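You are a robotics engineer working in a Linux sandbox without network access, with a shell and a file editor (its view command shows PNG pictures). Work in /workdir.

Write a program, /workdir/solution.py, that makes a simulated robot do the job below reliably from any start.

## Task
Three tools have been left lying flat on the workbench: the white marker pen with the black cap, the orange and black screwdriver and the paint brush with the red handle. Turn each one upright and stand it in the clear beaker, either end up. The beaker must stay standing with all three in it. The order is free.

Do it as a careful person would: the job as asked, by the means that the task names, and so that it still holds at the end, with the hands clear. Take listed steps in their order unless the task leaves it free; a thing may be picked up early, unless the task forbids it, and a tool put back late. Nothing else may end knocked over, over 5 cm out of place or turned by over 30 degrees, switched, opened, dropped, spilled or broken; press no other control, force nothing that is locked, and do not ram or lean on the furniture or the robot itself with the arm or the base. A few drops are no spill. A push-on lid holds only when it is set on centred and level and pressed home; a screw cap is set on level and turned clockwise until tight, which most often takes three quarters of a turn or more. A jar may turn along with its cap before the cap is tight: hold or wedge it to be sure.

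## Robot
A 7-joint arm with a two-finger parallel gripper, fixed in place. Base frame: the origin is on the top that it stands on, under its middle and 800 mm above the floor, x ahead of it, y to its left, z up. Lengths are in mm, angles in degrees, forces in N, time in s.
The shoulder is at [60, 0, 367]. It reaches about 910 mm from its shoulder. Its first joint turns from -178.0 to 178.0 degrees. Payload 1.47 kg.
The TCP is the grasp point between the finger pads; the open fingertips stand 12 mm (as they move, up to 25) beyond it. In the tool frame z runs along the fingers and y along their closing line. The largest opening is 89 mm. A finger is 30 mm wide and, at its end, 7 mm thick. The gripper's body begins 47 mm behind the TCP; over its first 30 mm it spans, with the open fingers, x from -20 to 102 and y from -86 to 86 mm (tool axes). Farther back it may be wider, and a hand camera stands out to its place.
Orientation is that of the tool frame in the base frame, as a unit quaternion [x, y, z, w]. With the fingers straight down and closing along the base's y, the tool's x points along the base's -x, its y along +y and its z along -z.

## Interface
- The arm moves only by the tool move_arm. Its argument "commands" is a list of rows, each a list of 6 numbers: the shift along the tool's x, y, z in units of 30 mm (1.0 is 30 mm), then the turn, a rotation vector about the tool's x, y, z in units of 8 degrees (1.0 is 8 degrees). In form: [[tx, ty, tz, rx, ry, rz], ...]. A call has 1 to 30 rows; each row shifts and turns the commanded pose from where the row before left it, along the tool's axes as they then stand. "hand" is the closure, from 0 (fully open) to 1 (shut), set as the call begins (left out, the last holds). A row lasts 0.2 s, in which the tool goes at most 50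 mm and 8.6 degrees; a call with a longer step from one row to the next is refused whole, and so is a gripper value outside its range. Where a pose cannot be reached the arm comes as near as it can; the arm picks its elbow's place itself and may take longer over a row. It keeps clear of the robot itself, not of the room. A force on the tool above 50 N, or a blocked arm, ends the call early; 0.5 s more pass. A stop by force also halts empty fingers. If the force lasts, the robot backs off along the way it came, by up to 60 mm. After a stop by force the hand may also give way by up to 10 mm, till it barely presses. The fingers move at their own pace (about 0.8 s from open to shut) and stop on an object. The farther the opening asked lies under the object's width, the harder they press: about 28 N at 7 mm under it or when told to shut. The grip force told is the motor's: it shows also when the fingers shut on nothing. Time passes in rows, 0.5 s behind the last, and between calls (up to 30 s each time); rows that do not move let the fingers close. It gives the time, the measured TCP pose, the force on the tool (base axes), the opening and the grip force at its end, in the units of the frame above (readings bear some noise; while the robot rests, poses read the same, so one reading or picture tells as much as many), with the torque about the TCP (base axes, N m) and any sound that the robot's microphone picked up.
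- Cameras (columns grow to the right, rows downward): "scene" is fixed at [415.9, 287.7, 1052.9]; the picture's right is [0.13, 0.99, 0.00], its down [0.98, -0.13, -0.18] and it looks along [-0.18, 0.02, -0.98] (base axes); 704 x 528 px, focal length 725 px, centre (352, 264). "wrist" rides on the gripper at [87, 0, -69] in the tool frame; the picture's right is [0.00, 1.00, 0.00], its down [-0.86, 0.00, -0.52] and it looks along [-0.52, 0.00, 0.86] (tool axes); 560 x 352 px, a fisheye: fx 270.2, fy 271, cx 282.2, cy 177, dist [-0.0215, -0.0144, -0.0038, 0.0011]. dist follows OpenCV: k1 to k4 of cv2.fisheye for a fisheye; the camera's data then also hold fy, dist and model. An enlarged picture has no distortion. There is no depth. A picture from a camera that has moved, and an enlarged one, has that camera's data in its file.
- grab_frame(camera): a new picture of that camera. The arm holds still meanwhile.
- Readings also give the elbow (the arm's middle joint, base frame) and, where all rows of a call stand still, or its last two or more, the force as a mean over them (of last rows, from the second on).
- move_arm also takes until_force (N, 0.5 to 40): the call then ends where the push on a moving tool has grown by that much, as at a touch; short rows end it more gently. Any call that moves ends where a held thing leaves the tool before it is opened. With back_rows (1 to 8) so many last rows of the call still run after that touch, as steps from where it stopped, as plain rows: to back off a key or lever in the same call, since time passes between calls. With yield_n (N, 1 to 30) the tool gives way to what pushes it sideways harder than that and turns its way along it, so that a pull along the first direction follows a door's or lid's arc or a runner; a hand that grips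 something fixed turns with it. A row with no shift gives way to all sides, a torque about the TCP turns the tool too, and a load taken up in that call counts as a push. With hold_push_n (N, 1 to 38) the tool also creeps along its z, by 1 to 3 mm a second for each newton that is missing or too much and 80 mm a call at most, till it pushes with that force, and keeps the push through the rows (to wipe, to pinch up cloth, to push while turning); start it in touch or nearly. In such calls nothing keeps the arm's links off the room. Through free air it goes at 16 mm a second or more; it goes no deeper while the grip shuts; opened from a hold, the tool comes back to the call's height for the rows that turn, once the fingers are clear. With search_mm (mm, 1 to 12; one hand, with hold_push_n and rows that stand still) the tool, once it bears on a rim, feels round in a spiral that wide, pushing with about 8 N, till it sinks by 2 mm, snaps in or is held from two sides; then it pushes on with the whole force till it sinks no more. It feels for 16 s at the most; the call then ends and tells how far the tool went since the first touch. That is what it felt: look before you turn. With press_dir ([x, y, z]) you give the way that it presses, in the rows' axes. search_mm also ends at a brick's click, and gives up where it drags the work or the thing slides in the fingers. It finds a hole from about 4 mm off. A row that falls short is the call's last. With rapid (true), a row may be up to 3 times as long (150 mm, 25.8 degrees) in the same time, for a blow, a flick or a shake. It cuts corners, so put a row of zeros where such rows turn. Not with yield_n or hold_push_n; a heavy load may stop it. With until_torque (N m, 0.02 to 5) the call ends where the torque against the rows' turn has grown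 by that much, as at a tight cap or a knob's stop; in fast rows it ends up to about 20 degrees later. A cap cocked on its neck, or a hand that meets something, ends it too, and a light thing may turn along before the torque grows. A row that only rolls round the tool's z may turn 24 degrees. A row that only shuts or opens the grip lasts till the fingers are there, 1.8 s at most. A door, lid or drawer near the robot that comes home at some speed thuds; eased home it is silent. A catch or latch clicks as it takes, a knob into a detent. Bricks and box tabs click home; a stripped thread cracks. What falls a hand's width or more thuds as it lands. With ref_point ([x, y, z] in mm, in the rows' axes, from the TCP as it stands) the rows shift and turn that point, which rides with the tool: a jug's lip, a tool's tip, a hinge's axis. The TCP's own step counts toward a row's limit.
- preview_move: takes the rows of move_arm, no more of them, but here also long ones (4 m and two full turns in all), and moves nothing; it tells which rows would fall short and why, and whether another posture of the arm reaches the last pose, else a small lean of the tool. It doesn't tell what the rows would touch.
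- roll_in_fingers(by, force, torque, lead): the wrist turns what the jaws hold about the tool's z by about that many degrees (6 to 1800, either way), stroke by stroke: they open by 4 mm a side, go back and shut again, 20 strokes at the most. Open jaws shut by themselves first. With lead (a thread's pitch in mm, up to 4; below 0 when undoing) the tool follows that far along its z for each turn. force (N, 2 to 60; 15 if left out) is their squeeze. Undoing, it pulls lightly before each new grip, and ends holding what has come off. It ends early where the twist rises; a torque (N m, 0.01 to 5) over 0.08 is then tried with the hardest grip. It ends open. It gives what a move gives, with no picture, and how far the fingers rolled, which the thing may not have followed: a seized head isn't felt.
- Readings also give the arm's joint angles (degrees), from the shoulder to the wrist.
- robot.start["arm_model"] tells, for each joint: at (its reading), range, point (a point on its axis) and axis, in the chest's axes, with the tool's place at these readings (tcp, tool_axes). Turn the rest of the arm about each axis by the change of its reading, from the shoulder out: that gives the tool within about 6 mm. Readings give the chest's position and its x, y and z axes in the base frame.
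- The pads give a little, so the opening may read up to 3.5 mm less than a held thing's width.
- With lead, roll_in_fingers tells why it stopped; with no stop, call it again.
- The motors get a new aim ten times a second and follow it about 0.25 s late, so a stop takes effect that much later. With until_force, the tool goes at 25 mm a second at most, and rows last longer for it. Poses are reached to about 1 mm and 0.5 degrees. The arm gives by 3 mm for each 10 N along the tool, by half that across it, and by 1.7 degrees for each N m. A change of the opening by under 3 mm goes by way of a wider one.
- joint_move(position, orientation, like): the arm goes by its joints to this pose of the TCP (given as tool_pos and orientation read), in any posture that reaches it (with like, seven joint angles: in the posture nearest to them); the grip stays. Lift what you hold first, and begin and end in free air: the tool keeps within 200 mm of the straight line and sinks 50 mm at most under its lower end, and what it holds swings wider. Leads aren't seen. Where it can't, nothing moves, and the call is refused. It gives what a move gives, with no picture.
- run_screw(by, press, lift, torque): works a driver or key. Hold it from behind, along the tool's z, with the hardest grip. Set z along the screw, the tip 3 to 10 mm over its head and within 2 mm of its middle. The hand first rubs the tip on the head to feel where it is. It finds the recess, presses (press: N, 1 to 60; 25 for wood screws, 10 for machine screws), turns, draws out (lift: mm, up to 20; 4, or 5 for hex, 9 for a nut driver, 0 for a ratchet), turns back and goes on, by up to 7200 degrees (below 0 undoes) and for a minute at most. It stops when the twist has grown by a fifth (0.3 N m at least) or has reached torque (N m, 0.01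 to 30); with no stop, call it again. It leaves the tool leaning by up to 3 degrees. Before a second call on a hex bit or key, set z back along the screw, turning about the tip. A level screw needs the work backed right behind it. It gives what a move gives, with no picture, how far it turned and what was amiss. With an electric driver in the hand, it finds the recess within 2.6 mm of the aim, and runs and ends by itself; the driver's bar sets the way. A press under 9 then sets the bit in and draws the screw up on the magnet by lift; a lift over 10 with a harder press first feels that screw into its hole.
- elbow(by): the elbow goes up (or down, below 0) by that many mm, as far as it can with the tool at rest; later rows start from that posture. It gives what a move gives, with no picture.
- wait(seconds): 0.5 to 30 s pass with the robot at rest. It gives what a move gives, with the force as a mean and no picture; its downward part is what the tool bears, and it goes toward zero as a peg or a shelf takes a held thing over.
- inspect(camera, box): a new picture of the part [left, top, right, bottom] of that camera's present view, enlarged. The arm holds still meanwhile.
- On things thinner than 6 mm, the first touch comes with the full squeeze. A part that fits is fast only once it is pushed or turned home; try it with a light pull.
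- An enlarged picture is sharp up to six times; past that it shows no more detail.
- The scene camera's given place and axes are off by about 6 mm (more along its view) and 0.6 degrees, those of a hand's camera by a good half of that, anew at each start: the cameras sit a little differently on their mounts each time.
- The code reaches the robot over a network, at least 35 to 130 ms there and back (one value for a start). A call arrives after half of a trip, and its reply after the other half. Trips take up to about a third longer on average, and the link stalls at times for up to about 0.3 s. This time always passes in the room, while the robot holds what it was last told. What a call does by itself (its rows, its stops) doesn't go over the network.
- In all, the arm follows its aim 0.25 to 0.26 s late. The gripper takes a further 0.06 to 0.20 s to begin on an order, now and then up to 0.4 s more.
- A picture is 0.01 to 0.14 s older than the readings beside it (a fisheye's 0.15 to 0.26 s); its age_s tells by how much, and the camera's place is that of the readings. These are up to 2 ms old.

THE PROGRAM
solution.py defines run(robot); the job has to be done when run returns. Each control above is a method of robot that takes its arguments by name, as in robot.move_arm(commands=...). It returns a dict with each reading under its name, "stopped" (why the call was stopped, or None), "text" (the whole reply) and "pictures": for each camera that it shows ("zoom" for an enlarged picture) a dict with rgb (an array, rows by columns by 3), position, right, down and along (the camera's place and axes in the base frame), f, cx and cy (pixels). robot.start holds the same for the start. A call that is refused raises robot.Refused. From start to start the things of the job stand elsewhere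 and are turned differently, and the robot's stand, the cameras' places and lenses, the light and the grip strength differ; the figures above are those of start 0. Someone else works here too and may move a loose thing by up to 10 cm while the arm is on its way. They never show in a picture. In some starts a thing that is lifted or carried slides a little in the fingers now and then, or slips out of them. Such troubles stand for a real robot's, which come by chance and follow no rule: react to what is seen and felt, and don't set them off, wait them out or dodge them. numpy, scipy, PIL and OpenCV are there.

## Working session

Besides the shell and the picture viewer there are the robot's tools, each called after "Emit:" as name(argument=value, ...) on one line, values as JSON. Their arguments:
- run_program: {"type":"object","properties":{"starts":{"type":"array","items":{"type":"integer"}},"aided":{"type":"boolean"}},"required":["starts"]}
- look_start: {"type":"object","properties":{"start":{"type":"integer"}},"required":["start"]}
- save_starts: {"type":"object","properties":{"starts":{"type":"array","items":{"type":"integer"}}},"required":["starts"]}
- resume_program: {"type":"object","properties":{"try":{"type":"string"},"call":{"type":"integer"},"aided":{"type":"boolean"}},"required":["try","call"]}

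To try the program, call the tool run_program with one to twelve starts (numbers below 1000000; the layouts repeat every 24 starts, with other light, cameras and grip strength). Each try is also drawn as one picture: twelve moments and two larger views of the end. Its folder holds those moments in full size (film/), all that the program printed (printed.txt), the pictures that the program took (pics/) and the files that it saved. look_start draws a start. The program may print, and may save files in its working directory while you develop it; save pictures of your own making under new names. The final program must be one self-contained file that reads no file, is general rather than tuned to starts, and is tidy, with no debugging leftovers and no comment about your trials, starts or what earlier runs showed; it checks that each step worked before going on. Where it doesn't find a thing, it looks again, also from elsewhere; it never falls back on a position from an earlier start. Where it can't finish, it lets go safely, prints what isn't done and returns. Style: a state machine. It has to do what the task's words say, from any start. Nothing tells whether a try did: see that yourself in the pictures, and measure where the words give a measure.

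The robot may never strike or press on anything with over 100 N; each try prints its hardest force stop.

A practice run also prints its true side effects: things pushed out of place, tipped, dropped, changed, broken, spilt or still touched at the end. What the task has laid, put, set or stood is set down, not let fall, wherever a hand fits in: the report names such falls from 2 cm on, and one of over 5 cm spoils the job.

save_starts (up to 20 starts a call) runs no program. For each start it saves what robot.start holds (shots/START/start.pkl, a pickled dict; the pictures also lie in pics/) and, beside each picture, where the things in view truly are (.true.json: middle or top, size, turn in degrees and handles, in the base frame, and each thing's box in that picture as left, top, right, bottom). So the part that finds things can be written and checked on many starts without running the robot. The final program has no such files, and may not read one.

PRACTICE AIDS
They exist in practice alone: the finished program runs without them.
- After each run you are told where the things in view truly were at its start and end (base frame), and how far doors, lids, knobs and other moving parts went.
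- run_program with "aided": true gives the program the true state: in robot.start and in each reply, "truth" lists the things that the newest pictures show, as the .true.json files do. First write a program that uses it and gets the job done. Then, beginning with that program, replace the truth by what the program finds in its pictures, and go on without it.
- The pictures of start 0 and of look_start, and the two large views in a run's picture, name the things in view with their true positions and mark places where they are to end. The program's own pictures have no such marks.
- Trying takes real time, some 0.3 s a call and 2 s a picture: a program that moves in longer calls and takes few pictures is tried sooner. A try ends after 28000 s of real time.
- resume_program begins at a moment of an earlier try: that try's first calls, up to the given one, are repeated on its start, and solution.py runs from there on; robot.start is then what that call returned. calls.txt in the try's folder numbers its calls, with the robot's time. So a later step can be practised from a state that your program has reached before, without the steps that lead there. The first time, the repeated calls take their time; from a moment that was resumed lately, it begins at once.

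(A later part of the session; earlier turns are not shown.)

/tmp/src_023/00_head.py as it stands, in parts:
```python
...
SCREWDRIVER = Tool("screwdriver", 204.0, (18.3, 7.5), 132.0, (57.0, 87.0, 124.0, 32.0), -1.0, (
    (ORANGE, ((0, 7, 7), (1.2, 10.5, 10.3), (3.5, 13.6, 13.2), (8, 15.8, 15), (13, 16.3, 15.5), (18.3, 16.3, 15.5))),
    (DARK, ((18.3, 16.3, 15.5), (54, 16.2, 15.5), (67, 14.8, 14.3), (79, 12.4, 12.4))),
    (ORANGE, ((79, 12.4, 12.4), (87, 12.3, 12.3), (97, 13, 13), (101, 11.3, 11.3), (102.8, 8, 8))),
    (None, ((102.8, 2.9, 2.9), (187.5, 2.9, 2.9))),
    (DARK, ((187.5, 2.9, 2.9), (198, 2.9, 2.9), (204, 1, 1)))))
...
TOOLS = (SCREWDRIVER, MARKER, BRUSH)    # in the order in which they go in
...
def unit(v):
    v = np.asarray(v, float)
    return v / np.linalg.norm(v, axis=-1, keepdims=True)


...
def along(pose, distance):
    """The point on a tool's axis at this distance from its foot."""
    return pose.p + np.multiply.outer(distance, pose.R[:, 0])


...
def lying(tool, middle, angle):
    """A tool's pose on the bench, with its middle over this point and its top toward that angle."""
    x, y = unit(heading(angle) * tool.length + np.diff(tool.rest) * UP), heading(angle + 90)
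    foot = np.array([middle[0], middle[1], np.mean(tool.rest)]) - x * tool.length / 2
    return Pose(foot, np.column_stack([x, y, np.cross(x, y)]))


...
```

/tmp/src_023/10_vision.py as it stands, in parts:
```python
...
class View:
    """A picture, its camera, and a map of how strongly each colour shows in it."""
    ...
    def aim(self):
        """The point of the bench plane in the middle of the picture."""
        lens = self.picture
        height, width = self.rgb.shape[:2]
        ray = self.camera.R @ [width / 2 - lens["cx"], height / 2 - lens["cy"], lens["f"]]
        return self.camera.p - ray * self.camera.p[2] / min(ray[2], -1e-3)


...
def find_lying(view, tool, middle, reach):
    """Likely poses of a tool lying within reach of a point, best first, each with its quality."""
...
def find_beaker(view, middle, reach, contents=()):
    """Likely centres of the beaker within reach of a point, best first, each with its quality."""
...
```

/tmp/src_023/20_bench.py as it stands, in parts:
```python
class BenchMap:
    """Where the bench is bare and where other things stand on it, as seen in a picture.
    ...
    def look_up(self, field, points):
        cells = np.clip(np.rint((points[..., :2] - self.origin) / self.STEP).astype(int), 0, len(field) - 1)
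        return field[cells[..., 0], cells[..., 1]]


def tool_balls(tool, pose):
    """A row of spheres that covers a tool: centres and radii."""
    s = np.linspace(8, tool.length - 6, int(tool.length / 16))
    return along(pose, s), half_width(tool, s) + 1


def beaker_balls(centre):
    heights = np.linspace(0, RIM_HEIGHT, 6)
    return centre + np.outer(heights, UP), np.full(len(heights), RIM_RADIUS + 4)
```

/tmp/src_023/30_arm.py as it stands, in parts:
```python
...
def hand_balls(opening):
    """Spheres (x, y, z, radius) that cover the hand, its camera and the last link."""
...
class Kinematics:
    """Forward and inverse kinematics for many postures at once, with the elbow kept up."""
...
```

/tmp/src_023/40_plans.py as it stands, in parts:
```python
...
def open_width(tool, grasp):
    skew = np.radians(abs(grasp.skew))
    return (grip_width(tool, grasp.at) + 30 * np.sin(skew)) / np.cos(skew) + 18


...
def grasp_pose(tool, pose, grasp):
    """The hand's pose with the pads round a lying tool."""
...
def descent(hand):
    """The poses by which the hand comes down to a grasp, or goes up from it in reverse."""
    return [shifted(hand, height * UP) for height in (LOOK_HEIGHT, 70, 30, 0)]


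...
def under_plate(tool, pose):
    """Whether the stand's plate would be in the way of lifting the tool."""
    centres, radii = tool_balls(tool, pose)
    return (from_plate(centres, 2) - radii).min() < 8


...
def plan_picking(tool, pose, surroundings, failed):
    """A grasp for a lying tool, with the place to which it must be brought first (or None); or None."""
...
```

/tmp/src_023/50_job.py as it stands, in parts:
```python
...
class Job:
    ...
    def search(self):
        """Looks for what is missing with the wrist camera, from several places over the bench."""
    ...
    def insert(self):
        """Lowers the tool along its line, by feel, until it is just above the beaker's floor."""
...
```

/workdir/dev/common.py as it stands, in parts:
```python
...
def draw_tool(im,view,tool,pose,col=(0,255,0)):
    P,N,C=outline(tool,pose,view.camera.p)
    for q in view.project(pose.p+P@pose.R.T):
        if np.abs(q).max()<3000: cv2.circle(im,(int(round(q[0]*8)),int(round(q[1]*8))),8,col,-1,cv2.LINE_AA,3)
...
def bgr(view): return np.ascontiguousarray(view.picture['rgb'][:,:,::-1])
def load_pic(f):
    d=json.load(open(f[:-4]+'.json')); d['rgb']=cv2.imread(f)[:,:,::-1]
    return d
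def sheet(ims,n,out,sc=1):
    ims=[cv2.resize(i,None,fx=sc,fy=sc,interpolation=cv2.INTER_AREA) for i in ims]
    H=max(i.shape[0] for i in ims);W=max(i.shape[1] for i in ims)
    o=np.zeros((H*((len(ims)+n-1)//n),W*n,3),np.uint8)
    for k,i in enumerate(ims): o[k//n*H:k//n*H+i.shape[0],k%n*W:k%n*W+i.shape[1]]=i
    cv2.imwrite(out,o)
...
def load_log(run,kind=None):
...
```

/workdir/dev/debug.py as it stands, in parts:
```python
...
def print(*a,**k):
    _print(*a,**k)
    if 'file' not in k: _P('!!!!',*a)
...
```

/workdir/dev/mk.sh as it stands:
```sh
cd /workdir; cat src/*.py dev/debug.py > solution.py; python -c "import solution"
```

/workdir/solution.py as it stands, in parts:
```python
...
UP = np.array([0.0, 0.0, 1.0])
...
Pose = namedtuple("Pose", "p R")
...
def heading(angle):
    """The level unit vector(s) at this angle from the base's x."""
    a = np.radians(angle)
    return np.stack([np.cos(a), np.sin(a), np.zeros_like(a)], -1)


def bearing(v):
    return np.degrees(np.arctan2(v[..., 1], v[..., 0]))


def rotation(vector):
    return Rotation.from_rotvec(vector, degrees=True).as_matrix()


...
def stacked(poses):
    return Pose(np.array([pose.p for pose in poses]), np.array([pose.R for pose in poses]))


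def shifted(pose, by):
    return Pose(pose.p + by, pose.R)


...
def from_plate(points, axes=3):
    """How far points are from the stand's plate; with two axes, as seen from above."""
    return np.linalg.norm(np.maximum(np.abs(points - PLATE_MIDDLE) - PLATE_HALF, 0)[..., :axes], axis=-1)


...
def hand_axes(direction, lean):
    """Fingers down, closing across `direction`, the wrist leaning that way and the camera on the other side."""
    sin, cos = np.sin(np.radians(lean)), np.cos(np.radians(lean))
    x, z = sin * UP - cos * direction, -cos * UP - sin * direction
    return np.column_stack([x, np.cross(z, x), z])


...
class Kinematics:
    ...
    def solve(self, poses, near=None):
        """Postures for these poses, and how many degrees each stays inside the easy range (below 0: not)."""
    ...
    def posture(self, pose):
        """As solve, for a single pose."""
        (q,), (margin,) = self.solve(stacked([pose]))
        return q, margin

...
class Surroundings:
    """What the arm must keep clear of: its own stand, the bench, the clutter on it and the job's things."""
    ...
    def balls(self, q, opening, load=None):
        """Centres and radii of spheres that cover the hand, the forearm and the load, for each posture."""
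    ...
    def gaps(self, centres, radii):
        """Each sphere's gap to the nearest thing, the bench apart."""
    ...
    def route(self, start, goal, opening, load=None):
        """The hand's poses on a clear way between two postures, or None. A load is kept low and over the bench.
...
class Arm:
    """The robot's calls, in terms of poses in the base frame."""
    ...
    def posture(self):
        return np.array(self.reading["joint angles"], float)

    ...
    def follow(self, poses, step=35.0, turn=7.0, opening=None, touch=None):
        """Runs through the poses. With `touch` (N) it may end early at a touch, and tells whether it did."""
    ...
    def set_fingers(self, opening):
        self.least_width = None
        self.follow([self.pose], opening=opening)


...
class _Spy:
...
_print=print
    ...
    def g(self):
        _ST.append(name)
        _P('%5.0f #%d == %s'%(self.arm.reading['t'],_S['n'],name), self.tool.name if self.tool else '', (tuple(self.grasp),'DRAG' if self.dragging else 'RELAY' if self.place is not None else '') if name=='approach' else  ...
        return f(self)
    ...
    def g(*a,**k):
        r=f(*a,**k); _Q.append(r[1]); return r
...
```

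Emit:
resume_program(try="025_start144004", call=39, aided=true)

```text
start 144004: the program ran to its end; ended at 72 s after 0 calls; force stops 0; side effects: none; picture: runs/026_start144004/film.png
truly, at the start (base frame, mm): marker pen middle [340.0, -424.0, 8.0], turned 135.0 degrees; lab beaker middle [199.0, -324.0, 48.0], turned 74.0 degrees; cross screwdriver middle [152.0, -169.0, 15.0], turned 30.0 degrees; grease brush middle [508.0, -441.0, 8.0], turned -143.0 degrees; housing lid middle [176.0, -459.0, 56.0], turned 138.0 degrees; module housing middle [180.0, -463.0, 26.0], turned 138.0 degrees; housing lid middle [103.0, -540.0, 56.0], turned 130.0 degrees; mounting clip middle [64.0, -325.0, 10.0], turned 155.0 degrees; clip jaw middle [51.0, -319.0, 13.0], turned to -0.0 degrees (shut 0.0, open 20.0); clip jaw middle [58.0, -396.0, 13.0], turned to -0.0 degrees (shut 0.0, open 20.0); marker cap middle [304.0, -462.0, 8.0], turned 135.0 degrees; mounting clip middle [57.0, -410.0, 10.0], turned 85.0 degrees; module housing middle [106.0, -544.0, 26.0], turned 130.0 degrees; mounting clip middle [-18.0, -385.0, 10.0], turned -150.0 degrees; clip jaw middle [-30.0, -392.0, 13.0], turned to -0.0 degrees (shut 0.0, open 20.0); spacer middle [-25.0, -308.0, 8.0], turned 175.0 degrees
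truly, at the end (base frame, mm): marker pen middle [340.0, -424.0, 8.0], turned 135.0 degrees; lab beaker middle [199.0, -324.0, 48.0], turned 74.0 degrees; cross screwdriver middle [98.0, -109.0, 15.0], turned 33.0 degrees; grease brush middle [508.0, -441.0, 8.0], turned -143.0 degrees; spacer middle [-60.0, -223.0, 8.0], turned 135.0 degrees; spacer middle [-25.0, -308.0, 8.0], turned 175.0 degrees; clip jaw middle [51.0, -319.0, 13.0], turned to -0.0 degrees (shut 0.0, open 20.0); mounting clip middle [64.0, -325.0, 10.0], turned 155.0 degrees; mounting clip middle [-18.0, -385.0, 10.0], turned -150.0 degrees; clip jaw middle [-30.0, -392.0, 13.0], turned to -0.0 degrees (shut 0.0, open 20.0); clip jaw middle [58.0, -396.0, 13.0], turned to -0.0 degrees (shut 0.0, open 20.0); pass tray middle [-219.0, -184.0, 8.0], turned 137.0 degrees; mounting clip middle [57.0, -410.0, 10.0], turned 85.0 degrees; reject bin middle [-177.0, -361.0, 33.0], turned 132.0 degrees; power module middle [-245.0, -4.0, 26.0], turned 135.0 degrees; housing lid middle [176.0, -459.0, 56.0], turned 138.0 degrees
truly, parts that move: clip jaw turns from 0 (shut) to 20 (open) degrees: -0 at the start, -0 to -0 on the way, -0 at the end; clip jaw turns from 0 (shut) to 20 (open) degrees: -0 at the start, -0 to -0 on the way, -0 at the end; clip jaw turns from 0 (shut) to 20 (open) degrees: -0 at the start, -0 to -0 on the way, -0 at the end
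['arm_model', 'chest axes', 'chest position', 'elbow', 'force', 'grip_force', 'gripper_width', 'joint angles', "joints allow a turn about the tool's z of", 'orientation', 'out of reach, approached as far as the arm can', 'pictures', 'stopped', 't', 'text', 'tool_pos', 'torque', 'truth'] []
t: 71.7
tool_pos: [22.9, -166.9, 113.1]
orientation: [0.913, 0.186, 0.263, -0.249]
force: [-0.7, 0.3, -0.6]
torque: [0.01, 0.03, 0.0]
gripper_width: 50.8
grip_force: 0.0
joint angles: [-95.3, 9.2, -16.6, 153.3, 12.6, 60.6, -146.2]
elbow: [37.9, -95.8, 652.6]
out of reach, approached as far as the arm can: row 2 (row 2: the arm would meet the robot's body; short by 5.0 mm and 0.0 degrees)
joints allow a turn about the tool's z of: [0.0, -30.0]
chest position: [-0.1, -0.1, 367.1]
chest axes: [[1.0, 0.0, 0.0], [0.0, 1.0, 0.0], [0.0, 0.0, 1.0]]
```

```bash
cd /workdir; sh dev/mk.sh; cat >> solution.py <<'E'

def run(robot):
    arm=Arm(robot); p0=arm.pose
    _print('pose',p0.p)
    def prev(poses,**k):
        p,R=stacked([arm.pose,*poses]); R=Rotation.from_matrix(R)
        rows=np.hstack([R[:-1].inv().apply(np.diff(p,axis=0))/30,(R[:-1].inv()*R[1:]).as_rotvec(degrees=True)/8]).tolist()
        try: r=robot.preview_move(commands=rows,**k)
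        except Exception as e: _print('EXC',e); return
        _print({k:v for k,v in r.items() if k not in ('truth','pictures')})
    prev([shifted(p0,-100*UP)])
    prev([shifted(p0,-100*UP)],hand=1.0)
    prev([shifted(p0,np.array([0,-60,0])),shifted(p0,np.array([0,-60,-90])),shifted(p0,np.array([0,0,-90]))])
    prev([shifted(p0,np.array([0,-60,0])),shifted(p0,np.array([0,-60,-90])),shifted(p0,np.array([0,60,-90])),shifted(p0,np.array([0,-60,-90])),shifted(p0,np.array([30,60,-90]))])
    prev([shifted(p0,np.array([0,-900,0]))])
    S=Surroundings(arm.kinematics); c,r=S.balls(arm.posture[None],arm.opening)
    _print(np.round(from_plate(c[0])-r,1))
E
```

```text
(no output)
```

Emit:
resume_program(try="025_start144004", call=39)

```text
start 144004: the program ran to its end; ended at 72 s after 5 calls; force stops 0; side effects: none; picture: runs/027_start144004/film.png
truly, at the start (base frame, mm): marker pen middle [340.0, -424.0, 8.0], turned 135.0 degrees; lab beaker middle [199.0, -324.0, 48.0], turned 74.0 degrees; cross screwdriver middle [152.0, -169.0, 15.0], turned 30.0 degrees; grease brush middle [508.0, -441.0, 8.0], turned -143.0 degrees; housing lid middle [176.0, -459.0, 56.0], turned 138.0 degrees; module housing middle [180.0, -463.0, 26.0], turned 138.0 degrees; housing lid middle [103.0, -540.0, 56.0], turned 130.0 degrees; mounting clip middle [64.0, -325.0, 10.0], turned 155.0 degrees; clip jaw middle [51.0, -319.0, 13.0], turned to -0.0 degrees (shut 0.0, open 20.0); clip jaw middle [58.0, -396.0, 13.0], turned to -0.0 degrees (shut 0.0, open 20.0); marker cap middle [304.0, -462.0, 8.0], turned 135.0 degrees; mounting clip middle [57.0, -410.0, 10.0], turned 85.0 degrees; module housing middle [106.0, -544.0, 26.0], turned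 130.0 degrees; mounting clip middle [-18.0, -385.0, 10.0], turned -150.0 degrees; clip jaw middle [-30.0, -392.0, 13.0], turned to -0.0 degrees (shut 0.0, open 20.0); spacer middle [-25.0, -308.0, 8.0], turned 175.0 degrees
truly, at the end (base frame, mm): marker pen middle [340.0, -424.0, 8.0], turned 135.0 degrees; lab beaker middle [199.0, -324.0, 48.0], turned 74.0 degrees; cross screwdriver middle [98.0, -109.0, 15.0], turned 33.0 degrees; grease brush middle [508.0, -441.0, 8.0], turned -143.0 degrees; spacer middle [-60.0, -223.0, 8.0], turned 135.0 degrees; spacer middle [-25.0, -308.0, 8.0], turned 175.0 degrees; clip jaw middle [51.0, -319.0, 13.0], turned to -0.0 degrees (shut 0.0, open 20.0); mounting clip middle [64.0, -325.0, 10.0], turned 155.0 degrees; mounting clip middle [-18.0, -385.0, 10.0], turned -150.0 degrees; clip jaw middle [-30.0, -392.0, 13.0], turned to -0.0 degrees (shut 0.0, open 20.0); clip jaw middle [58.0, -396.0, 13.0], turned to -0.0 degrees (shut 0.0, open 20.0); pass tray middle [-219.0, -184.0, 8.0], turned 137.0 degrees; mounting clip middle [57.0, -410.0, 10.0], turned 85.0 degrees; reject bin middle [-177.0, -361.0, 33.0], turned 132.0 degrees; power module middle [-245.0, -4.0, 26.0], turned 135.0 degrees; housing lid middle [176.0, -459.0, 56.0], turned 138.0 degrees
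truly, parts that move: clip jaw turns from 0 (shut) to 20 (open) degrees: -0 at the start, -0 to -0 on the way, -0 at the end; clip jaw turns from 0 (shut) to 20 (open) degrees: -0 at the start, -0 to -0 on the way, -0 at the end; clip jaw turns from 0 (shut) to 20 (open) degrees: -0 at the start, -0 to -0 on the way, -0 at the end
pose [  22.9 -166.9  113.1]
{'stopped': None, 'text': "would fall short: row 1 (row 1: the arm would meet the robot's body; short by 99.0 mm and 0.0 degrees; another posture of the arm reaches the last pose)", 'would fall short': "row 1 (row 1: the arm would meet the robot's body; short by 99.0 mm and 0.0 degrees; another posture of the arm reaches the last pose)"}
{'stopped': None, 'text': "would fall short: row 1 (row 1: the arm would meet the robot's body; short by 99.0 mm and 0.0 degrees; another posture of the arm reaches the last pose)", 'would fall short': "row 1 (row 1: the arm would meet the robot's body; short by 99.0 mm and 0.0 degrees; another posture of the arm reaches the last pose)"}
{'stopped': None, 'text': 'every row is in reach', 'every row is in reach': ''}
{'stopped': None, 'text': "would fall short: row 3, 4, 5 (row 3: the arm would meet the robot's body; short by 58.0 mm and 0.0 degrees; no clear posture reaches the last pose from here)", 'would fall short': "row 3, 4, 5 (row 3: the arm would meet the robot's body; short by 58.0 mm and 0.0 degrees; no clear posture reaches the last pose from here)"}
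{'stopped': None, 'text': 'would fall short: row 1 (row 1: the arm is stretched; short by 506.0 mm and 0.0 degrees; no clear posture reaches the last pose from here)', 'would fall short': 'row 1 (row 1: the arm is stretched; short by 506.0 mm and 0.0 degrees; no clear posture reaches the last pose from here)'}
[103.4 132.3 147.9  70.9 107.3 140.8 174.5 209.  238.7  87.9 100.2  88.9  67.   50.8  42.9  46.2  62.   83.1  48.3  32.4  17.7  10.6   3.6 221.8 246.1 211.  295.6 382.5]
```

```bash
cd /workdir; sh dev/mk.sh; cat >> solution.py <<'E'

def run(robot):
    import re
    arm=Arm(robot); K=arm.kinematics; S=Surroundings(K); rng=np.random.default_rng(0); out=[]
    arm.follow([shifted(arm.pose,np.array([0,-80,40]))]); arm.follow([shifted(arm.pose,np.array([60,-100,100]))])
    def prev(poses):
        p,R=stacked([arm.pose,*poses]); R=Rotation.from_matrix(R)
        rows=np.hstack([R[:-1].inv().apply(np.diff(p,axis=0))/30,(R[:-1].inv()*R[1:]).as_rotvec(degrees=True)/8]).tolist()
        return robot.preview_move(commands=rows)['text']
    for opening in (50,25):
        arm.set_fingers(opening); here=K.solve(stacked([arm.pose]),arm.posture[None])[0][0]; n=0
        while n<220:
            if rng.random()<.5: edge,outw=np.array([rng.uniform(-40,140),-130,0]),heading(-90)
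            else: edge,outw=np.array([140,rng.uniform(-130,220),0]),heading(0)
            d=heading(bearing(outw)+rng.uniform(-100,100)); fl=rng.random()<.5; lean=rng.uniform(0,55)
            if fl: d,lean=-d,-min(lean,28)
            R=rotation(d*rng.uniform(-25,25))@hand_axes(d,lean)
            if rng.random()<.4: a=edge+outw*rng.uniform(0,60)+UP*230; b=a-UP*215
            else: a=edge+outw*170+UP*rng.uniform(18,30); b=a-outw*230
            line=[Pose(a+(b-a)*s,R) for s in np.linspace(0,1,24)]
            q,m=K.solve(stacked(line)); c,r=S.balls(q,opening); g=S.gaps(c,r).min(1)
            if g[0]<35 or g.min()>-5: continue
            k=np.argmax(g<-5)
            if m[:k+1].min()<0 or np.abs(np.diff(q[:k+1],axis=0)).max()>30: continue
            way=S.route(here,q[0],opening)
            if way is None: continue
            way=[way[i] for i in np.unique(np.linspace(0,len(way)-1,20).astype(int))][1:]
            end=line[min(k+1,23)]
            t=prev(way+[line[0],end]); n+=1
            out.append(dict(opening=opening,a=tuple(line[0]),b=tuple(end),text=t,rows=len(way)+2,q=q[k]))
    _pk.dump((out,{k:v for k,v in robot.start.items() if k!='pictures'}),open('guard.pkl','wb'))
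E
```

```text
(no output)
```

Emit:
resume_program(try="025_start144004", call=39)

```text
start 144004: the program ran to its end; ended at 206 s after 444 calls; force stops 0; side effects: none; picture: runs/028_start144004/film.png
truly, at the start (base frame, mm): marker pen middle [340.0, -424.0, 8.0], turned 135.0 degrees; lab beaker middle [199.0, -324.0, 48.0], turned 74.0 degrees; cross screwdriver middle [152.0, -169.0, 15.0], turned 30.0 degrees; grease brush middle [508.0, -441.0, 8.0], turned -143.0 degrees; housing lid middle [176.0, -459.0, 56.0], turned 138.0 degrees; module housing middle [180.0, -463.0, 26.0], turned 138.0 degrees; housing lid middle [103.0, -540.0, 56.0], turned 130.0 degrees; mounting clip middle [64.0, -325.0, 10.0], turned 155.0 degrees; clip jaw middle [51.0, -319.0, 13.0], turned to -0.0 degrees (shut 0.0, open 20.0); clip jaw middle [58.0, -396.0, 13.0], turned to -0.0 degrees (shut 0.0, open 20.0); marker cap middle [304.0, -462.0, 8.0], turned 135.0 degrees; mounting clip middle [57.0, -410.0, 10.0], turned 85.0 degrees; module housing middle [106.0, -544.0, 26.0], turned 130.0 degrees; mounting clip middle [-18.0, -385.0, 10.0], turned -150.0 degrees; clip jaw middle [-30.0, -392.0, 13.0], turned to -0.0 degrees (shut 0.0, open 20.0); spacer middle [-25.0, -308.0, 8.0], turned 175.0 degrees
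truly, at the end (base frame, mm): marker pen middle [340.0, -424.0, 8.0], turned 135.0 degrees; lab beaker middle [199.0, -324.0, 48.0], turned 74.0 degrees; cross screwdriver middle [98.0, -109.0, 15.0], turned 33.0 degrees; grease brush middle [508.0, -441.0, 8.0], turned -143.0 degrees; clip jaw middle [51.0, -319.0, 13.0], turned to -0.0 degrees (shut 0.0, open 20.0); clip jaw middle [58.0, -396.0, 13.0], turned to -0.0 degrees (shut 0.0, open 20.0); mounting clip middle [64.0, -325.0, 10.0], turned 155.0 degrees; housing lid middle [176.0, -459.0, 56.0], turned 138.0 degrees; mounting clip middle [57.0, -410.0, 10.0], turned 85.0 degrees; mounting clip middle [-18.0, -385.0, 10.0], turned -150.0 degrees; spacer middle [-25.0, -308.0, 8.0], turned 175.0 degrees; housing lid middle [103.0, -540.0, 56.0], turned 130.0 degrees; module housing middle [180.0, -463.0, 26.0], turned 138.0 degrees; module housing middle [106.0, -544.0, 26.0], turned 130.0 degrees; spacer middle [-60.0, -223.0, 8.0], turned 135.0 degrees; spacer tray middle [-78.0, -488.0, 7.0], turned 139.0 degrees
truly, parts that move: clip jaw turns from 0 (shut) to 20 (open) degrees: -0 at the start, -0 to -0 on the way, -0 at the end; clip jaw turns from 0 (shut) to 20 (open) degrees: -0 at the start, -0 to -0 on the way, -0 at the end; clip jaw turns from 0 (shut) to 20 (open) degrees: -0 at the start, -0 to -0 on the way, -0 at the end
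```

```bash
cd /workdir; cat > dev/t_guard.py <<'E'
import pickle,re,sys
sys.path.insert(0,'/workdir')
exec(''.join(open(f).read() for f in sorted(__import__('glob').glob('/workdir/src/*.py'))))
np.set_printoptions(linewidth=200,suppress=True,precision=1)
out,start=pickle.load(open('runs/028_start144004/guard.pkl','rb'))
K=Kinematics(start); S=Surroundings(K)
rows=[]; odd=Counter()
for e in out:
    m=re.search(r'\(row (\d+): (.*?); short by ([\d.]+) mm and ([\d.]+)',e['text'])
    a,b=Pose(*e['a']),Pose(*e['b'])
    if m and int(m.group(1))!=e['rows']: odd['early '+m.group(2)]+=1; continue
    if m and 'body' not in m.group(2): odd[m.group(2)]+=1; continue
    short=float(m.group(3)) if m else 0
    p=Pose(b.p+unit(a.p-b.p)*short,b.R); q,_=K.posture(p); c,r=S.balls(q[None],e['opening'])
    g=from_plate(c[0])-r; gall=S.gaps(c,r)[0]
    rows.append((e['opening'],short>0,g.min(),g.argmin(),gall.min(),gall.argmin(),abs(a.p[2]-b.p[2])>5,short,float(m.group(4)) if m else 0))
    e['stop']=p; e['short']=short
print(odd,len(rows))
A=np.array(rows,float)
if __name__=='__main__':
  for o in (50,25):
    B=A[(A[:,0]==o)]
    print('opening',o,'not stopped',(B[:,1]==0).sum(),np.sort(B[B[:,1]==0,4]),B[B[:,1]==0,5])
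    B=B[B[:,1]==1]
    for i in np.unique(B[:,5]): print(' ball',int(i),hand_balls(o)[int(i)] if i<23 else '',np.sort(B[B[:,5]==i,4]))
E
python dev/t_guard.py
```

```text
Counter() 440
opening 50 not stopped 17 [-19.5 -17.2 -17.2 -15.7 -15.4 -14.8 -14.4 -14.4 -13.4 -13.1 -11.6 -10.1  -9.4  -8.4  -8.   -7.9  -5.8] [18.  0. 25.  0. 24.  0.  0. 25.  0.  0. 24. 24.  0.  0. 11.  0. 24.]
 ball 0 [ 87.   0. -69.  24.] [-16.4 -14.2 -13.3 -12.7 -12.4 -12.  -11.4  -9.3  -8.7  -7.1  -6.   -3.8  -3.7  -3.5  -3.3  -3.3  -2.   -1.2  -0.5   0.1   1.3   2.1   2.6   2.8   2.8   5.6   6.6]
 ball 3 [  0.   0. -65.  24.] [-7.  -4.9 -1.3 12.3]
 ball 9 [  0.  35. -65.  24.] [-3.9 -3.4 -1.9 -1.5 -1.1 -0.5  0.9  1.2  3. ]
 ball 10 [  0.  25. -95.  32.] [-1.3 -0.8  0.   1.4  4.5  7.1 13.8 19.6]
 ball 11 [  0.   54.5 -45.   20. ] [-12.  -11.7  -9.6  -9.6  -9.1  -7.8  -7.8  -7.2  -6.7  -6.7  -6.3  -6.   -5.9  -5.4  -5.4  -5.1  -5.   -4.9  -4.6  -4.3  -4.1  -4.1  -3.9  -3.4  -3.2  -2.3  -2.2  -1.9  -1.7  -1.3  -0.8  -0.6  -0.2
  -0.1   0.4   0.5   0.9   1.    1.1   1.5   1.6   1.8   2.3   2.4   2.5   3.6   6.4  10.9]
 ball 14 [ 8. 28. 16.  6.] [-6.   3.8  5.   5.1  6.2  7. ]
 ball 15 [-8. 28. 16.  6.] [4.1]
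 ball 16 [  0. -35. -65.  24.] [-4.4 -3.8 -3.5 -1.8 -1.1 -1.   2.6  3.1  3.2  4.3  4.6  4.7 15.2]
 ball 17 [  0. -25. -95.  32.] [-7.5 -4.2 -1.4 -0.   5.8  8.6]
 ball 18 [  0.  -54.5 -45.   20. ] [-14.2 -10.8 -10.6 -10.5  -9.4  -9.1  -9.1  -8.9  -7.2  -7.2  -6.9  -6.6  -6.5  -6.5  -6.3  -4.9  -4.8  -4.7  -4.5  -4.5  -4.3  -4.2  -3.5  -3.4  -3.4  -2.6  -2.2  -2.1  -1.7  -1.7  -1.5  -1.1  -1.
  -0.8  -0.5  -0.3  -0.3   0.    0.3   0.5   1.    1.2   1.6   2.4   3.2   4.7   5.2   6.6   7.4]
 ball 19 [  0. -39. -25.  17.] [-9.9 -7.6 -5.6 -0.6  0.5  4.2]
 ball 21 [  8. -28.  16.   6.] [3.2 3.6 3.7 3.7 4.5 5.6 6.1 6.7]
 ball 22 [ -8. -28.  16.   6.] [4.8 6.4 6.5]
 ball 24  [-11.1 -10.1  -8.1  -7.6  -6.8  -4.8  -3. ]
 ball 25  [-11.2 -10.4  -7.2  -5.   -3.1  -1.5   0.2  15. ]
opening 25 not stopped 21 [-20.7 -19.1 -18.4 -17.3 -17.  -14.5 -14.4 -14.1 -14.  -13.5 -13.4 -13.2 -13.  -12.3 -12.  -11.4 -10.2  -9.1  -8.3  -8.   -6.5] [24. 24.  0.  0.  0.  0. 24. 24.  0. 25. 24.  0. 24.  0.  0. 24.  0. 25. 25. 24. 24.]
 ball 0 [ 87.   0. -69.  24.] [-13.1 -10.3 -10.3  -8.3  -8.3  -6.9  -5.9  -5.6  -5.5  -4.8  -4.7  -3.6  -3.2  -2.9  -2.3  -2.2  -0.9  -0.9  -0.4   0.7   1.    7.7   9.9]
 ball 3 [  0.   0. -65.  24.] [-6.4 -6.2 -5.1]
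 ball 9 [  0.  35. -65.  24.] [-0.9 -0.6 -0.5 -0.1 -0.1  0.5  0.8  6.3]
 ball 10 [  0.  25. -95.  32.] [-13.   -7.1  -4.6  -2.5  -2.3  -1.    1.1   2.8  27.5]
 ball 11 [  0.   48.2 -45.   20. ] [-11.8 -10.3  -9.3  -9.1  -8.4  -7.7  -7.4  -7.3  -7.2  -6.6  -6.5  -6.3  -6.   -5.9  -5.4  -5.3  -4.9  -4.9  -4.6  -4.6  -4.   -3.4  -3.3  -3.2  -3.2  -3.1  -2.5  -2.4  -2.2  -2.1  -2.1  -1.9  -1.9
  -1.6  -1.5  -1.5  -1.2  -1.2  -1.1  -0.9  -0.8  -0.8  -0.5  -0.5  -0.    0.    0.    0.1   0.5   0.7   1.9   2.2   2.8   9. ]
 ball 15 [-8.  15.5 16.   6. ] [5.4 5.5 6.  6.1]
 ball 16 [  0. -35. -65.  24.] [-10.3  -4.6  -4.2  -2.7  -2.   -0.6  -0.1   0.2   1.2   2.2   3.3   8.8  17.4]
 ball 17 [  0. -25. -95.  32.] [-8.5 -7.8 -7.6 -6.7 -6.5 -5.3 -5.2 -5.  -3.9 -2.1 -2.  -0.9  4.6  9.9 12.9]
 ball 18 [  0.  -48.2 -45.   20. ] [-11.3 -11.  -10.9 -10.3 -10.   -9.7  -9.5  -9.4  -9.1  -8.8  -8.6  -8.3  -8.2  -7.7  -7.5  -7.4  -7.2  -7.1  -7.   -6.8  -6.8  -6.4  -5.7  -5.4  -5.3  -4.9  -4.9  -4.9  -4.9  -4.8  -4.7  -4.5  -4.2
  -3.8  -3.7  -3.5  -3.1  -3.1  -2.8  -2.5  -2.3  -2.3  -2.1  -1.6  -1.6  -1.3  -1.2  -1.1  -1.   -1.   -0.8  -0.5  -0.1   4.6]
 ball 19 [  0.  -26.5 -25.   17. ] [-5.]
 ball 21 [  8.  -15.5  16.    6. ] [3.3 7.  7.6]
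 ball 22 [ -8.  -15.5  16.    6. ] [-2.1  4.8  7.6  7.8]
 ball 24  [-10.8  -8.7  -7.2  -1.9]
 ball 25  [-11.4  -6.7  -5.5  13.8]
```

```bash
cd /workdir; cat dev/common.py; echo ------; cat dev/t_moves.py; echo ------; cat dev/t_plate.py; echo -----; sed -n 1,30p dev/t_carry.py; ls shots | tr '\n' ' '
```

```text
import sys,glob,pickle,json,time,os
for f in sorted(glob.glob('/workdir/src/*.py')): exec(compile(open(f).read(),f,'exec'))
np.set_printoptions(linewidth=200,suppress=True,precision=2)
TN={'screwdriver':'cross screwdriver','marker pen':'marker pen','paint brush':'grease brush'}
def true_lying(tool,T):
    t=[a for a in T if a['name']==TN[tool.name]]
    if not t: return None
    t=t[0]; c=np.array(t['centre'],float)
    if tool is MARKER: return lying(tool,c+7.7*heading(t['yaw']+90.),t['yaw']-90.)
    return lying(tool,c,float(t['yaw']))
def draw_tool(im,view,tool,pose,col=(0,255,0)):
    P,N,C=outline(tool,pose,view.camera.p)
    for q in view.project(pose.p+P@pose.R.T):
        if np.abs(q).max()<3000: cv2.circle(im,(int(round(q[0]*8)),int(round(q[1]*8))),8,col,-1,cv2.LINE_AA,3)
def draw_pts(im,view,P,col=(0,255,0)):
    for q in view.project(P):
        if np.abs(q).max()<3000: cv2.circle(im,(int(round(q[0]*8)),int(round(q[1]*8))),8,col,-1,cv2.LINE_AA,3)
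def bgr(view): return np.ascontiguousarray(view.picture['rgb'][:,:,::-1])
def load_pic(f):
    d=json.load(open(f[:-4]+'.json')); d['rgb']=cv2.imread(f)[:,:,::-1]
    return d
def sheet(ims,n,out,sc=1):
    ims=[cv2.resize(i,None,fx=sc,fy=sc,interpolation=cv2.INTER_AREA) for i in ims]
    H=max(i.shape[0] for i in ims);W=max(i.shape[1] for i in ims)
    o=np.zeros((H*((len(ims)+n-1)//n),W*n,3),np.uint8)
    for k,i in enumerate(ims): o[k//n*H:k//n*H+i.shape[0],k%n*W:k%n*W+i.shape[1]]=i
    cv2.imwrite(out,o)
TOOL={t.name:t for t in TOOLS}
def load_log(run,kind=None):
    out=[]; fs=[j[:-5]+'.png' for j in sorted(glob.glob(f'{run}/pics/*.json')) if '/000_' not in j and 'true' not in j and '_wrist' not in j]
    calls=[int(l.split()[0]) for l in open(f'{run}/calls.txt') if l.split()[-1] in ('inspect','grab_frame')]
    assert len(calls)==len(fs),(len(calls),len(fs)); idx=dict(zip(calls,fs))
    for e in pickle.load(open(f'{run}/log.pkl','rb')):
        if kind and e['kind']!=kind: continue
        vs=[]
        for d in e['views']:
            f=idx[d['picture']['n']]
            p=dict(d['picture']); p['rgb']=cv2.imread(f)[:,:,::-1]; v=View(p); v.camera=Pose(*d['camera']); v.blockers=d.get('blockers',[]); v.file=f; vs.append(v)
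        e['views']=vs; e['run']=run; out.append(e)
    return out
def true_of(view,name): return next((a for a in view.picture.get('truth') or [] if a['name']==name),None)
def label(im,t): cv2.putText(im,t,(3,14),cv2.FONT_HERSHEY_SIMPLEX,.45,(0,255,255),1,cv2.LINE_AA); return im
------
exec(open('/workdir/dev/common.py').read())
what=sys.argv[2]; rng=np.random.default_rng(2); ims=[]; tot=Counter()
for st in range(12):
    s=pickle.load(open(f'shots/{st}/start.pkl','rb')); T=json.load(open(f'shots/{st}/pics/000_scene.true.json'))['things']
    v=View(s['pictures']['scene']); K=Kinematics(s)
    b=np.array([a for a in T if a['name']=='lab beaker'][0]['centre'],float)*[1,1,0]
    b2=find_beaker(v,b,60)[0][0]; v.camera=shifted(v.camera,b-b2)
    P={t:true_lying(t,T) for t in TOOLS}
    M=BenchMap(v.behind([K.body(np.array(s['joint angles'],float))]),[beaker_balls(b)]+[tool_balls(t,p) for t,p in P.items()])
    e=load_log(f'runs/013_start{48+st}','bench')[1]; v=e['views'][0]; M=BenchMap(v,e['known'])
    im=bgr(v).copy(); c0=Counter()
    if what=='tools':
      for tool in (BRUSH,):
        n=0; stood={SCREWDRIVER:standing(np.array([14.,0]),np.array([14.,0]),180.)}
        others=[tool_balls(t,shifted(p,b)) for t,p in stood.items()]+([tool_balls(BRUSH,P[BRUSH])] if tool is MARKER else [])
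        S=Surroundings(K,M,b,others)
        for _ in range(400):
            if n>=int(sys.argv[1]): break
            pose=lying(tool,along(P[tool],tool.length/2)+rng.uniform(50,100)*heading(rng.uniform(0,360)),bearing(P[tool].R[:,0])+rng.uniform(-10,10)); c,r=tool_balls(tool,pose)
            if (np.linalg.norm((c-b)[:,:2],axis=1)-r-33).min()<0 or (M.look_up(M.to_clutter,c)-r).min()<0 or M.look_up(M.inland,c.mean(0))<25: continue
            if any((np.linalg.norm(c[:,None]-oc,axis=2)-r[:,None]-orr).min()<0 for oc,orr in others): continue
            n+=1; g,pl=plan_picking(tool,pose,S,[]) or (None,None); c0[tool.name,g is not None and (g.skew,g.at,pl is None)]+=1
            if g is None: draw_tool(im,v,tool,pose,(0,0,255)); print(st,tool.name,along(pose,tool.length/2),bearing(pose.R[:,0]).round(),np.linalg.norm(along(pose,tool.length/2)-K.shoulder).round())
    else:
        n=0
        for _ in range(400):
            if n>=int(sys.argv[1]): break
            c=b+rng.uniform(60,100)*heading(rng.uniform(0,360))
            if M.look_up(M.to_clutter,c)<36 or M.look_up(M.inland,c)<30 or from_plate(c,2)<38: continue
            if any((np.linalg.norm((bc-c)[:,:2],axis=1)-br).min()<34 for bc,br in (tool_balls(t,p) for t,p in P.items())): continue
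            n+=1; stood={}; res='ok'; middle=bearing(c-K.shoulder); S=Surroundings(K,M,c,[tool_balls(t,p) for t,p in P.items()])
            cal=sum(S.allows(camera_at(c+(RIM_HEIGHT+180)*UP-np.tan(np.radians(CAMERA_LEAN-lean))*170*heading(middle+turn),middle+turn,lean)) for turn,lean in ((90,CAMERA_LEAN),(180,-10),(270,CAMERA_LEAN)))
            if cal<2: res='cal'
            for i,tool in enumerate(TOOLS):
                S=Surroundings(K,M,c,[tool_balls(t,P[t]) for t in TOOLS[i+1:]]+[tool_balls(t,shifted(p,c)) for t,p in stood.items()])
                held=in_hand(tool,raising_grasps(tool)[0]); plan=plan_insertion(tool,held,c,stood,S,ALL_SIDES)
                if plan is None or plan.room<tool.least_room: res='plan '+tool.name; break
                spots=[75*heading(plan.side)+by*heading(plan.side+90) for by in (-62,62)]
                goals=[hand_for(np.tile(sp[:2],2),plan.side,c,held,108) for sp in spots]
                m,g=S.rate([[x] for x in goals],grip_width(tool,tool.grip)); inland=M.look_up(M.inland,c+np.array(spots))
                k=np.argmax(np.minimum(m,12)+np.minimum(g,20)+np.minimum(inland,80)/4)
                if m[k]<-4 or g[k]<0: res='carry '+tool.name; break
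                stood[tool]=standing(plan.way[-1][:2],plan.way[-1][2:],plan.side)
                S=Surroundings(K,M,c,[tool_balls(t,shifted(p,c)) for t,p in stood.items()])
                if sum(S.allows(watching(c,plan.side+t)) for t in (-40,40,-100,100,0,-70,70,180))<2: res='check'
            c0[res]+=1
            if res!='ok': print(st,c,res,cal)
            draw_pts(im,v,c+33*heading(np.arange(0,360,10.)),(0,160,0) if res=='ok' else (0,0,255))
    tot+=c0; ims.append(im)
print(tot); sheet(ims,4,f'dev/t_{what}.png',0.68)
------
exec(open('/workdir/dev/common.py').read())
rng=np.random.default_rng(1); ims=[]; tot=Counter()
for st in range(12):
    s=pickle.load(open(f'shots/{st}/start.pkl','rb')); T=json.load(open(f'shots/{st}/pics/000_scene.true.json'))['things']
    v=View(s['pictures']['scene']); K=Kinematics(s)
    tb=[a for a in T if a['name']=='lab beaker']
    if not tb or any(true_lying(t,T) is None for t in TOOLS): continue
    b=np.array(tb[0]['centre'],float)*[1,1,0]
    b2=find_beaker(v,b,60)[0][0]; v.camera=shifted(v.camera,b-b2)
    known=[beaker_balls(b)]+[tool_balls(t,true_lying(t,T)) for t in TOOLS]
    M=BenchMap(v.behind([K.body(np.array(s['joint angles'],float))]),known)
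    tool=SCREWDRIVER; S=Surroundings(K,M,b,known[2:]); im=bgr(v).copy(); n=0; c0=Counter(); p0=true_lying(tool,T)
    print(st,'vantage',[int(S.allows(g)) for g in vantage_points(K.shoulder,bearing(v.aim()-K.shoulder))])
    for _ in range(400):
        if n>=int(sys.argv[1]): break
        pose=lying(tool,along(p0,102)+rng.uniform(50,100)*heading(rng.uniform(0,360)),bearing(p0.R[:,0])+rng.uniform(-10,10)); c,r=tool_balls(tool,pose)
        if (np.linalg.norm((c-b)[:,:2],axis=1)-r-33).min()<0 or (M.look_up(M.to_clutter,c)-r).min()<0: continue
        if M.look_up(M.inland,c[3])<8 and from_plate(c[3],2)>15: continue
        n+=1
        if from_plate(c,2).min()>70: c0['far']+=1; continue
        u=under_plate(tool,pose)
        ok=plan_dragging(tool,pose,S,[]) if u else plan_raising(tool,pose,S) or plan_relaying(tool,pose,S,[]) or plan_raising(tool,pose,S,(42,36,30),0)
        c0[('under' if u else 'near',bool(ok))]+=1
        if not ok: draw_tool(im,v,tool,pose,(0,0,255) if u else (0,255,255))
    print(st,dict(c0)); tot+=c0; ims.append(im)
print(tot); sheet(ims,4,'dev/t.png',0.68)
-----
exec(open('/workdir/dev/common.py').read())
start=pickle.load(open('shots/0/start.pkl','rb')); K=Kinematics(start); rng=np.random.default_rng(int(sys.argv[2])); tot=Counter(); ims=[]
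for run in ('013_start48','013_start49','020_start16','021_start1332'):
    e=load_log('runs/'+run,'bench')[2 if 'start16' in run else 1]; v=e['views'][0]; M=BenchMap(v,e['known']); im=bgr(v).copy(); n=0
    while n<int(sys.argv[1]):
        c=np.r_[rng.uniform((120,40),(660,640)) if len(sys.argv)<4 else rng.uniform((480,350),(660,600)),0]
        if M.look_up(M.to_clutter,c)<36 or M.look_up(M.inland,c)<30 or from_plate(c,2)<38 or M.look_up(M.room,c)<15: continue
        n+=1; stood={}; res='ok'
        middle=bearing(c-K.shoulder); S=Surroundings(K,M,c,[])
        cal=len(calibration_points(c,S))
        if cal<2: res='cal'
        for tool in TOOLS:
            S=Surroundings(K,M,c,[tool_balls(t,shifted(p,c)) for t,p in stood.items()])
            g=raising_grasps(tool)[rng.integers(len(raising_grasps(tool)))]; held=in_hand(tool,g)
            R=rotation([0,rng.uniform(-6,1),0]); pin=np.array([g.at,0,0]); held=compose(held,Pose(pin-R@pin,R))
            plan=plan_insertion(tool,held,c,stood,S,ALL_SIDES)
            if plan is None or plan.room<tool.least_room: res='plan '+tool.name; break
            w=grip_width(tool,tool.grip); goal=plan_waiting(plan.side,held,c,w,S); (m,),(gp,)=S.rate([[goal]],w,tool_balls(tool,held))
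            if m<-4 or gp<0: res='carry '+tool.name; break
            near=(compose(goal,held).p-c)@heading(plan.side)<50; tot['near']+=near
            plan=plan_insertion(tool,held,c,stood,S,plan.side+np.arange(-30,31,7.5))
            if plan is None: res='replan '+tool.name; break
            on=hand_for(plan.line,plan.side,c,held,112); mid=shifted(on,45*heading(plan.side))
            way=[Pose(goal.p*(1-t)+mid.p*t,goal.R if t<.5 else mid.R) for t in (0,.25,.5,.75,1)]
            (m,),(gp,)=S.rate([way],w,tool_balls(tool,held))
            if m<-2 or gp<-3: res='aim '+tool.name+' %.0f %.0f near %d'%(m,gp,near); break
            stood[tool]=standing(plan.way[-1][:2],plan.way[-1][2:],plan.side)
            S=Surroundings(K,M,c,[tool_balls(t,shifted(p,c)) for t,p in stood.items()])
            if sum(S.allows(watching(c,plan.side+t)) for t in (-40,40,-100,100,0,-70,70,180))<2: res='check'
        tot[res]+=1
0 1 10 11 2 3 4 5 6 7 8 9 
```

```bash
cd /workdir; cat > dev/t_mover.py <<'E'
import glob,pickle,re,numpy as np
np.set_printoptions(linewidth=200,suppress=True,precision=0)
N=0; res=[]
for r in sorted(glob.glob('runs/01[1-7]_*')+glob.glob('runs/02[23]_*')):
    k=int(r.split('start')[1])
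    if k>=1200: continue
    try: L=pickle.load(open(r+'/log.pkl','rb')); T=open(r+'/trace.txt').read()
    except Exception: continue
    grips={}; 
    ev=[(int(m.group(1)),m.group(2),m.group(3).strip()) for m in re.finditer(r'#(\d+) == (\w+) ([a-z ]*)',T)]
    for i,(n,s,t) in enumerate(ev):
        if s=='grip' and ev[i+1][1]!='let_go': grips.setdefault(t,n)
    seen={}
    for e in L:
        for v in e['views']:
            for a in v['picture'].get('truth') or []: seen.setdefault(a['name'],{})[v['picture']['n']]=(np.array(a['centre'],float),float(a['yaw']))
    if not seen: continue
    N+=1
    for name,t in (('cross screwdriver','screwdriver'),('marker pen','marker pen'),('grease brush','paint brush'),('lab beaker',None)):
        s=[(n,*seen[name][n]) for n in sorted(seen.get(name,{})) if n<=grips.get(t,1e9)+6 and (t is None or n<=grips.get(t,1e9) or seen[name][n][0][2]<17)]
        for (n0,c0,y0),(n1,c1,y1) in zip(s,s[1:]):
            d=c1-c0
            if np.linalg.norm(d[:2])>15: res.append((name,k%24,c0[:2],d[:2],np.linalg.norm(d[:2]).round(),(y1-y0+180)%360-180))
print(N)
for x in sorted(res,key=lambda x:x[:2]): print(*x)
E
python dev/t_mover.py
```

```text
Traceback (most recent call last):
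  File "/workdir/dev/t_mover.py", line 16, in <module>
    for a in v['picture'].get('truth') or []: seen.setdefault(a['name'],{})[v['picture']['n']]=(np.array(a['centre'],float),float(a['yaw']))
                                                                                                                                  ~^^^^^^^
KeyError: 'yaw'
```

```bash
cd /workdir; sed -i "s/float(a\['yaw'\])/float(a.get('yaw',0))/" dev/t_mover.py; python dev/t_mover.py
```

```text
65
cross screwdriver 0 [187. 233.] [  10. -100.] 100.0 1.0
cross screwdriver 0 [187. 233.] [ 78. -24.] 82.0 1.0
cross screwdriver 2 [210. 286.] [ 43. -49.] 65.0 -8.0
cross screwdriver 2 [210. 286.] [ 28. -57.] 64.0 -5.0
cross screwdriver 3 [185. 274.] [-15. -98.] 99.0 -9.0
cross screwdriver 3 [185. 274.] [42. 33.] 53.0 -1.0
cross screwdriver 7 [222. 290.] [ 64. -83.] 105.0 6.0
cross screwdriver 7 [222. 290.] [-4. 56.] 56.0 -2.0
cross screwdriver 7 [222. 290.] [-27. -61.] 67.0 1.0
cross screwdriver 9 [276. 263.] [  5. -97.] 97.0 6.0
cross screwdriver 11 [213. 274.] [-10. -79.] 80.0 2.0
cross screwdriver 16 [196. 211.] [-63.  26.] 68.0 10.0
grease brush 2 [559. 524.] [-83.   1.] 83.0 7.0
grease brush 9 [460. 576.] [ 55. -31.] 63.0 8.0
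grease brush 15 [537. 516.] [-82. -24.] 85.0 -1.0
lab beaker 5 [235. 363.] [  1. -31.] 31.0 -1.0
lab beaker 5 [235. 363.] [-33. -60.] 68.0 3.0
lab beaker 6 [357. 444.] [-24. -55.] 60.0 0.0
lab beaker 7 [391. 306.] [-10. -59.] 60.0 0.0
lab beaker 10 [333. 435.] [-37. -58.] 69.0 0.0
```

```bash
cd /workdir; cat > dev/mk_layouts.py <<'E'
exec(open('/workdir/dev/common.py').read())
out={}
for r in sorted(glob.glob('runs/02[23]_*')):
    k=int(r.split('start')[1])%24; L=load_log(r); i=[j for j,e in enumerate(L) if e['kind']=='bench'][1]; e=L[i]
    P={x['tool']:x['result'] for x in L[:i] if x['kind']=='lying'}; b=[x['result'] for x in L[:i] if x['kind']=='beaker'][-1]
    v=e['views'][0]; out[k]=dict(picture=v.picture,camera=tuple(v.camera),blockers=v.blockers,known=e['known'],P=P,b=b)
for r in sorted(glob.glob('runs/024_*')):
    k=int(r.split('start')[1]); v=View(load_pic(sorted(glob.glob(r+'/pics/*_scene.png'))[3]))
    b=find_beaker(v,v.aim(),500)[0][0]; P={t.name:tuple(find_lying(v,t,v.aim(),500)[0][0]) for t in TOOLS}
    out[k]=dict(picture=v.picture,camera=tuple(v.camera),blockers=[],known=[beaker_balls(b)]+[tool_balls(t,Pose(*P[t.name])) for t in TOOLS],P=P,b=b)
for k in sorted(out): p=Pose(*out[k]['P']['screwdriver']); print(k,along(p,102)[:2].round(),bearing(p.R[:,0]).round(),out[k]['b'].round())
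pickle.dump(out,open('dev/layouts.pkl','wb'))
E
python dev/mk_layouts.py
cat > dev/t_under.py <<'E'
# usage: t_under.py N seed   : screwdriver displaced by 50..100 mm in each layout
exec(open('/workdir/dev/common.py').read())
LAY=pickle.load(open('dev/layouts.pkl','rb')); K=Kinematics(pickle.load(open('shots/0/start.pkl','rb')))
def world(k):
    e=LAY[k]; v=View(e['picture']); v.camera=Pose(*e['camera']); v.blockers=e['blockers']; M=BenchMap(v,e['known'])
    return v,M,Surroundings(K,M,e['b'],[tool_balls(t,Pose(*e['P'][t.name])) for t in TOOLS[1:]])
def samples(k,M,N,seed):
    rng=np.random.default_rng(seed*100+k); e=LAY[k]; p0=Pose(*e['P']['screwdriver']); tool=SCREWDRIVER; n=0
    for _ in range(N*30):
        if n>=N: break
        pose=lying(tool,along(p0,102)+rng.uniform(50,100)*heading(rng.uniform(0,360)),bearing(p0.R[:,0])+rng.uniform(-10,10)); c,r=tool_balls(tool,pose)
        if (np.linalg.norm((c-e['b'])[:,:2],axis=1)-r-33).min()<0 or (M.look_up(M.to_clutter,c)-r).min()<0: continue
        if M.look_up(M.inland,c[3])<8 and from_plate(c[3],2)>15: continue
        if off_bench(k,c[4])or off_bench(k,c[3]): continue
        n+=1; yield pose
def off_bench(k,c):
    e=LAY[k]; m=Pose(*e['P']['marker pen']); n=heading(bearing(m.R[:,0])+0)   # the marker points at the bench's front edge
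    return (c-along(m,67))@n>EDGE
EDGE=1e9
if __name__=='__main__':
    tot=Counter(); ims=[]; N=int(sys.argv[1]); bad=[]
    for k in (range(24) if len(sys.argv)<4 else range(int(sys.argv[3]),24,2)):
        v,M,S=world(k); im=bgr(v).copy(); c0=Counter(); tool=SCREWDRIVER
        for pose in samples(k,M,N,int(sys.argv[2])):
            if from_plate(tool_balls(tool,pose)[0],2).min()>70: c0['far']+=1; continue
            u=under_plate(tool,pose); plan=plan_picking(tool,pose,S,[])
            if plan:
                D=descent(grasp_pose(tool,pose,plan[0])); line=[Pose(a.p*(1-t)+b.p*t,a.R) for a,b in zip(D,D[1:]) for t in (0,.25,.5,.75,1)]
                q,m=K.solve(stacked(line)); c,r=S.balls(q,open_width(tool,plan[0])); r=r.copy(); r[[14,15,21,22]]=12; g=(from_plate(c)-r).min()
            res='none' if not plan else 'safe' if g>7 else 'likely' if g>1 else 'doubt'
            c0['under' if u else 'near',res]+=1
            if res in('none','doubt'): draw_tool(im,v,tool,pose,(0,0,255) if res=='none' else (0,255,255)); bad.append((k,tuple(pose),res))
        tot+=c0; ims.append(im); print(k,dict(c0),flush=True)
    print(sorted(tot.items(),key=str)); tag=sys.argv[3] if len(sys.argv)>3 else ''; sheet(ims,4,f'dev/t{tag}.png',0.6); pickle.dump(bad,open(f'dev/bad{tag}.pkl','wb'))
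E
export OMP_NUM_THREADS=1 OPENBLAS_NUM_THREADS=1; time (python dev/t_under.py 25 1 0 > /tmp/u0.txt & python dev/t_under.py 25 1 1 > /tmp/u1.txt; wait); tail -n 1 /tmp/u0.txt /tmp/u1.txt
```

```text
0 [189. 233.] -83.0 [295. 405.   0.]
1 [245. 261.] 139.0 [378. 336.   0.]
2 [209. 285.] 34.0 [274. 142.   0.]
3 [187. 275.] 14.0 [374. 501.   0.]
4 [ 147. -169.] 30.0 [ 199. -323.    0.]
5 [250. 249.] -135.0 [204. 304.   0.]
6 [230. 302.] -160.0 [358. 444.   0.]
7 [225. 291.] -127.0 [391. 305.   0.]
8 [228.  43.] -86.0 [405. -39.   0.]
9 [276. 264.] -125.0 [372. 415.   0.]
10 [207. 200.] -58.0 [335. 433.   0.]
11 [213. 274.] -71.0 [280. 405.   0.]
12 [212. 265.] 69.0 [306. 147.   0.]
13 [296. 298.] -139.0 [207. 343.   0.]
14 [263. 298.] 45.0 [542. 412.   0.]
15 [220. 241.] -35.0 [286. 416.   0.]
16 [196. 211.] 69.0 [326. 435.   0.]
17 [213. 267.] 58.0 [342. 436.   0.]
18 [284. 326.] 32.0 [281. 175.   0.]
19 [312. 349.] 33.0 [358. 196.   0.]
20 [242. 214.] 125.0 [262. 334.   0.]
21 [200. 276.] 156.0 [280. 442.   0.]
22 [277. 292.] -135.0 [268. 421.   0.]
23 [191. 285.] -141.0 [346. 456.   0.]
==> /tmp/u0.txt <==
[('far', 133), (('near', 'doubt'), 4), (('near', 'likely'), 2), (('near', 'none'), 1), (('near', 'safe'), 56), (('under', 'doubt'), 11), (('under', 'likely'), 10), (('under', 'none'), 11), (('under', 'safe'), 72)]

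==> /tmp/u1.txt <==
[('far', 163), (('near', 'safe'), 79), (('under', 'doubt'), 1), (('under', 'likely'), 2), (('under', 'safe'), 55)]
real	1m42.591s
user	3m19.576s
sys	0m1.397s
```

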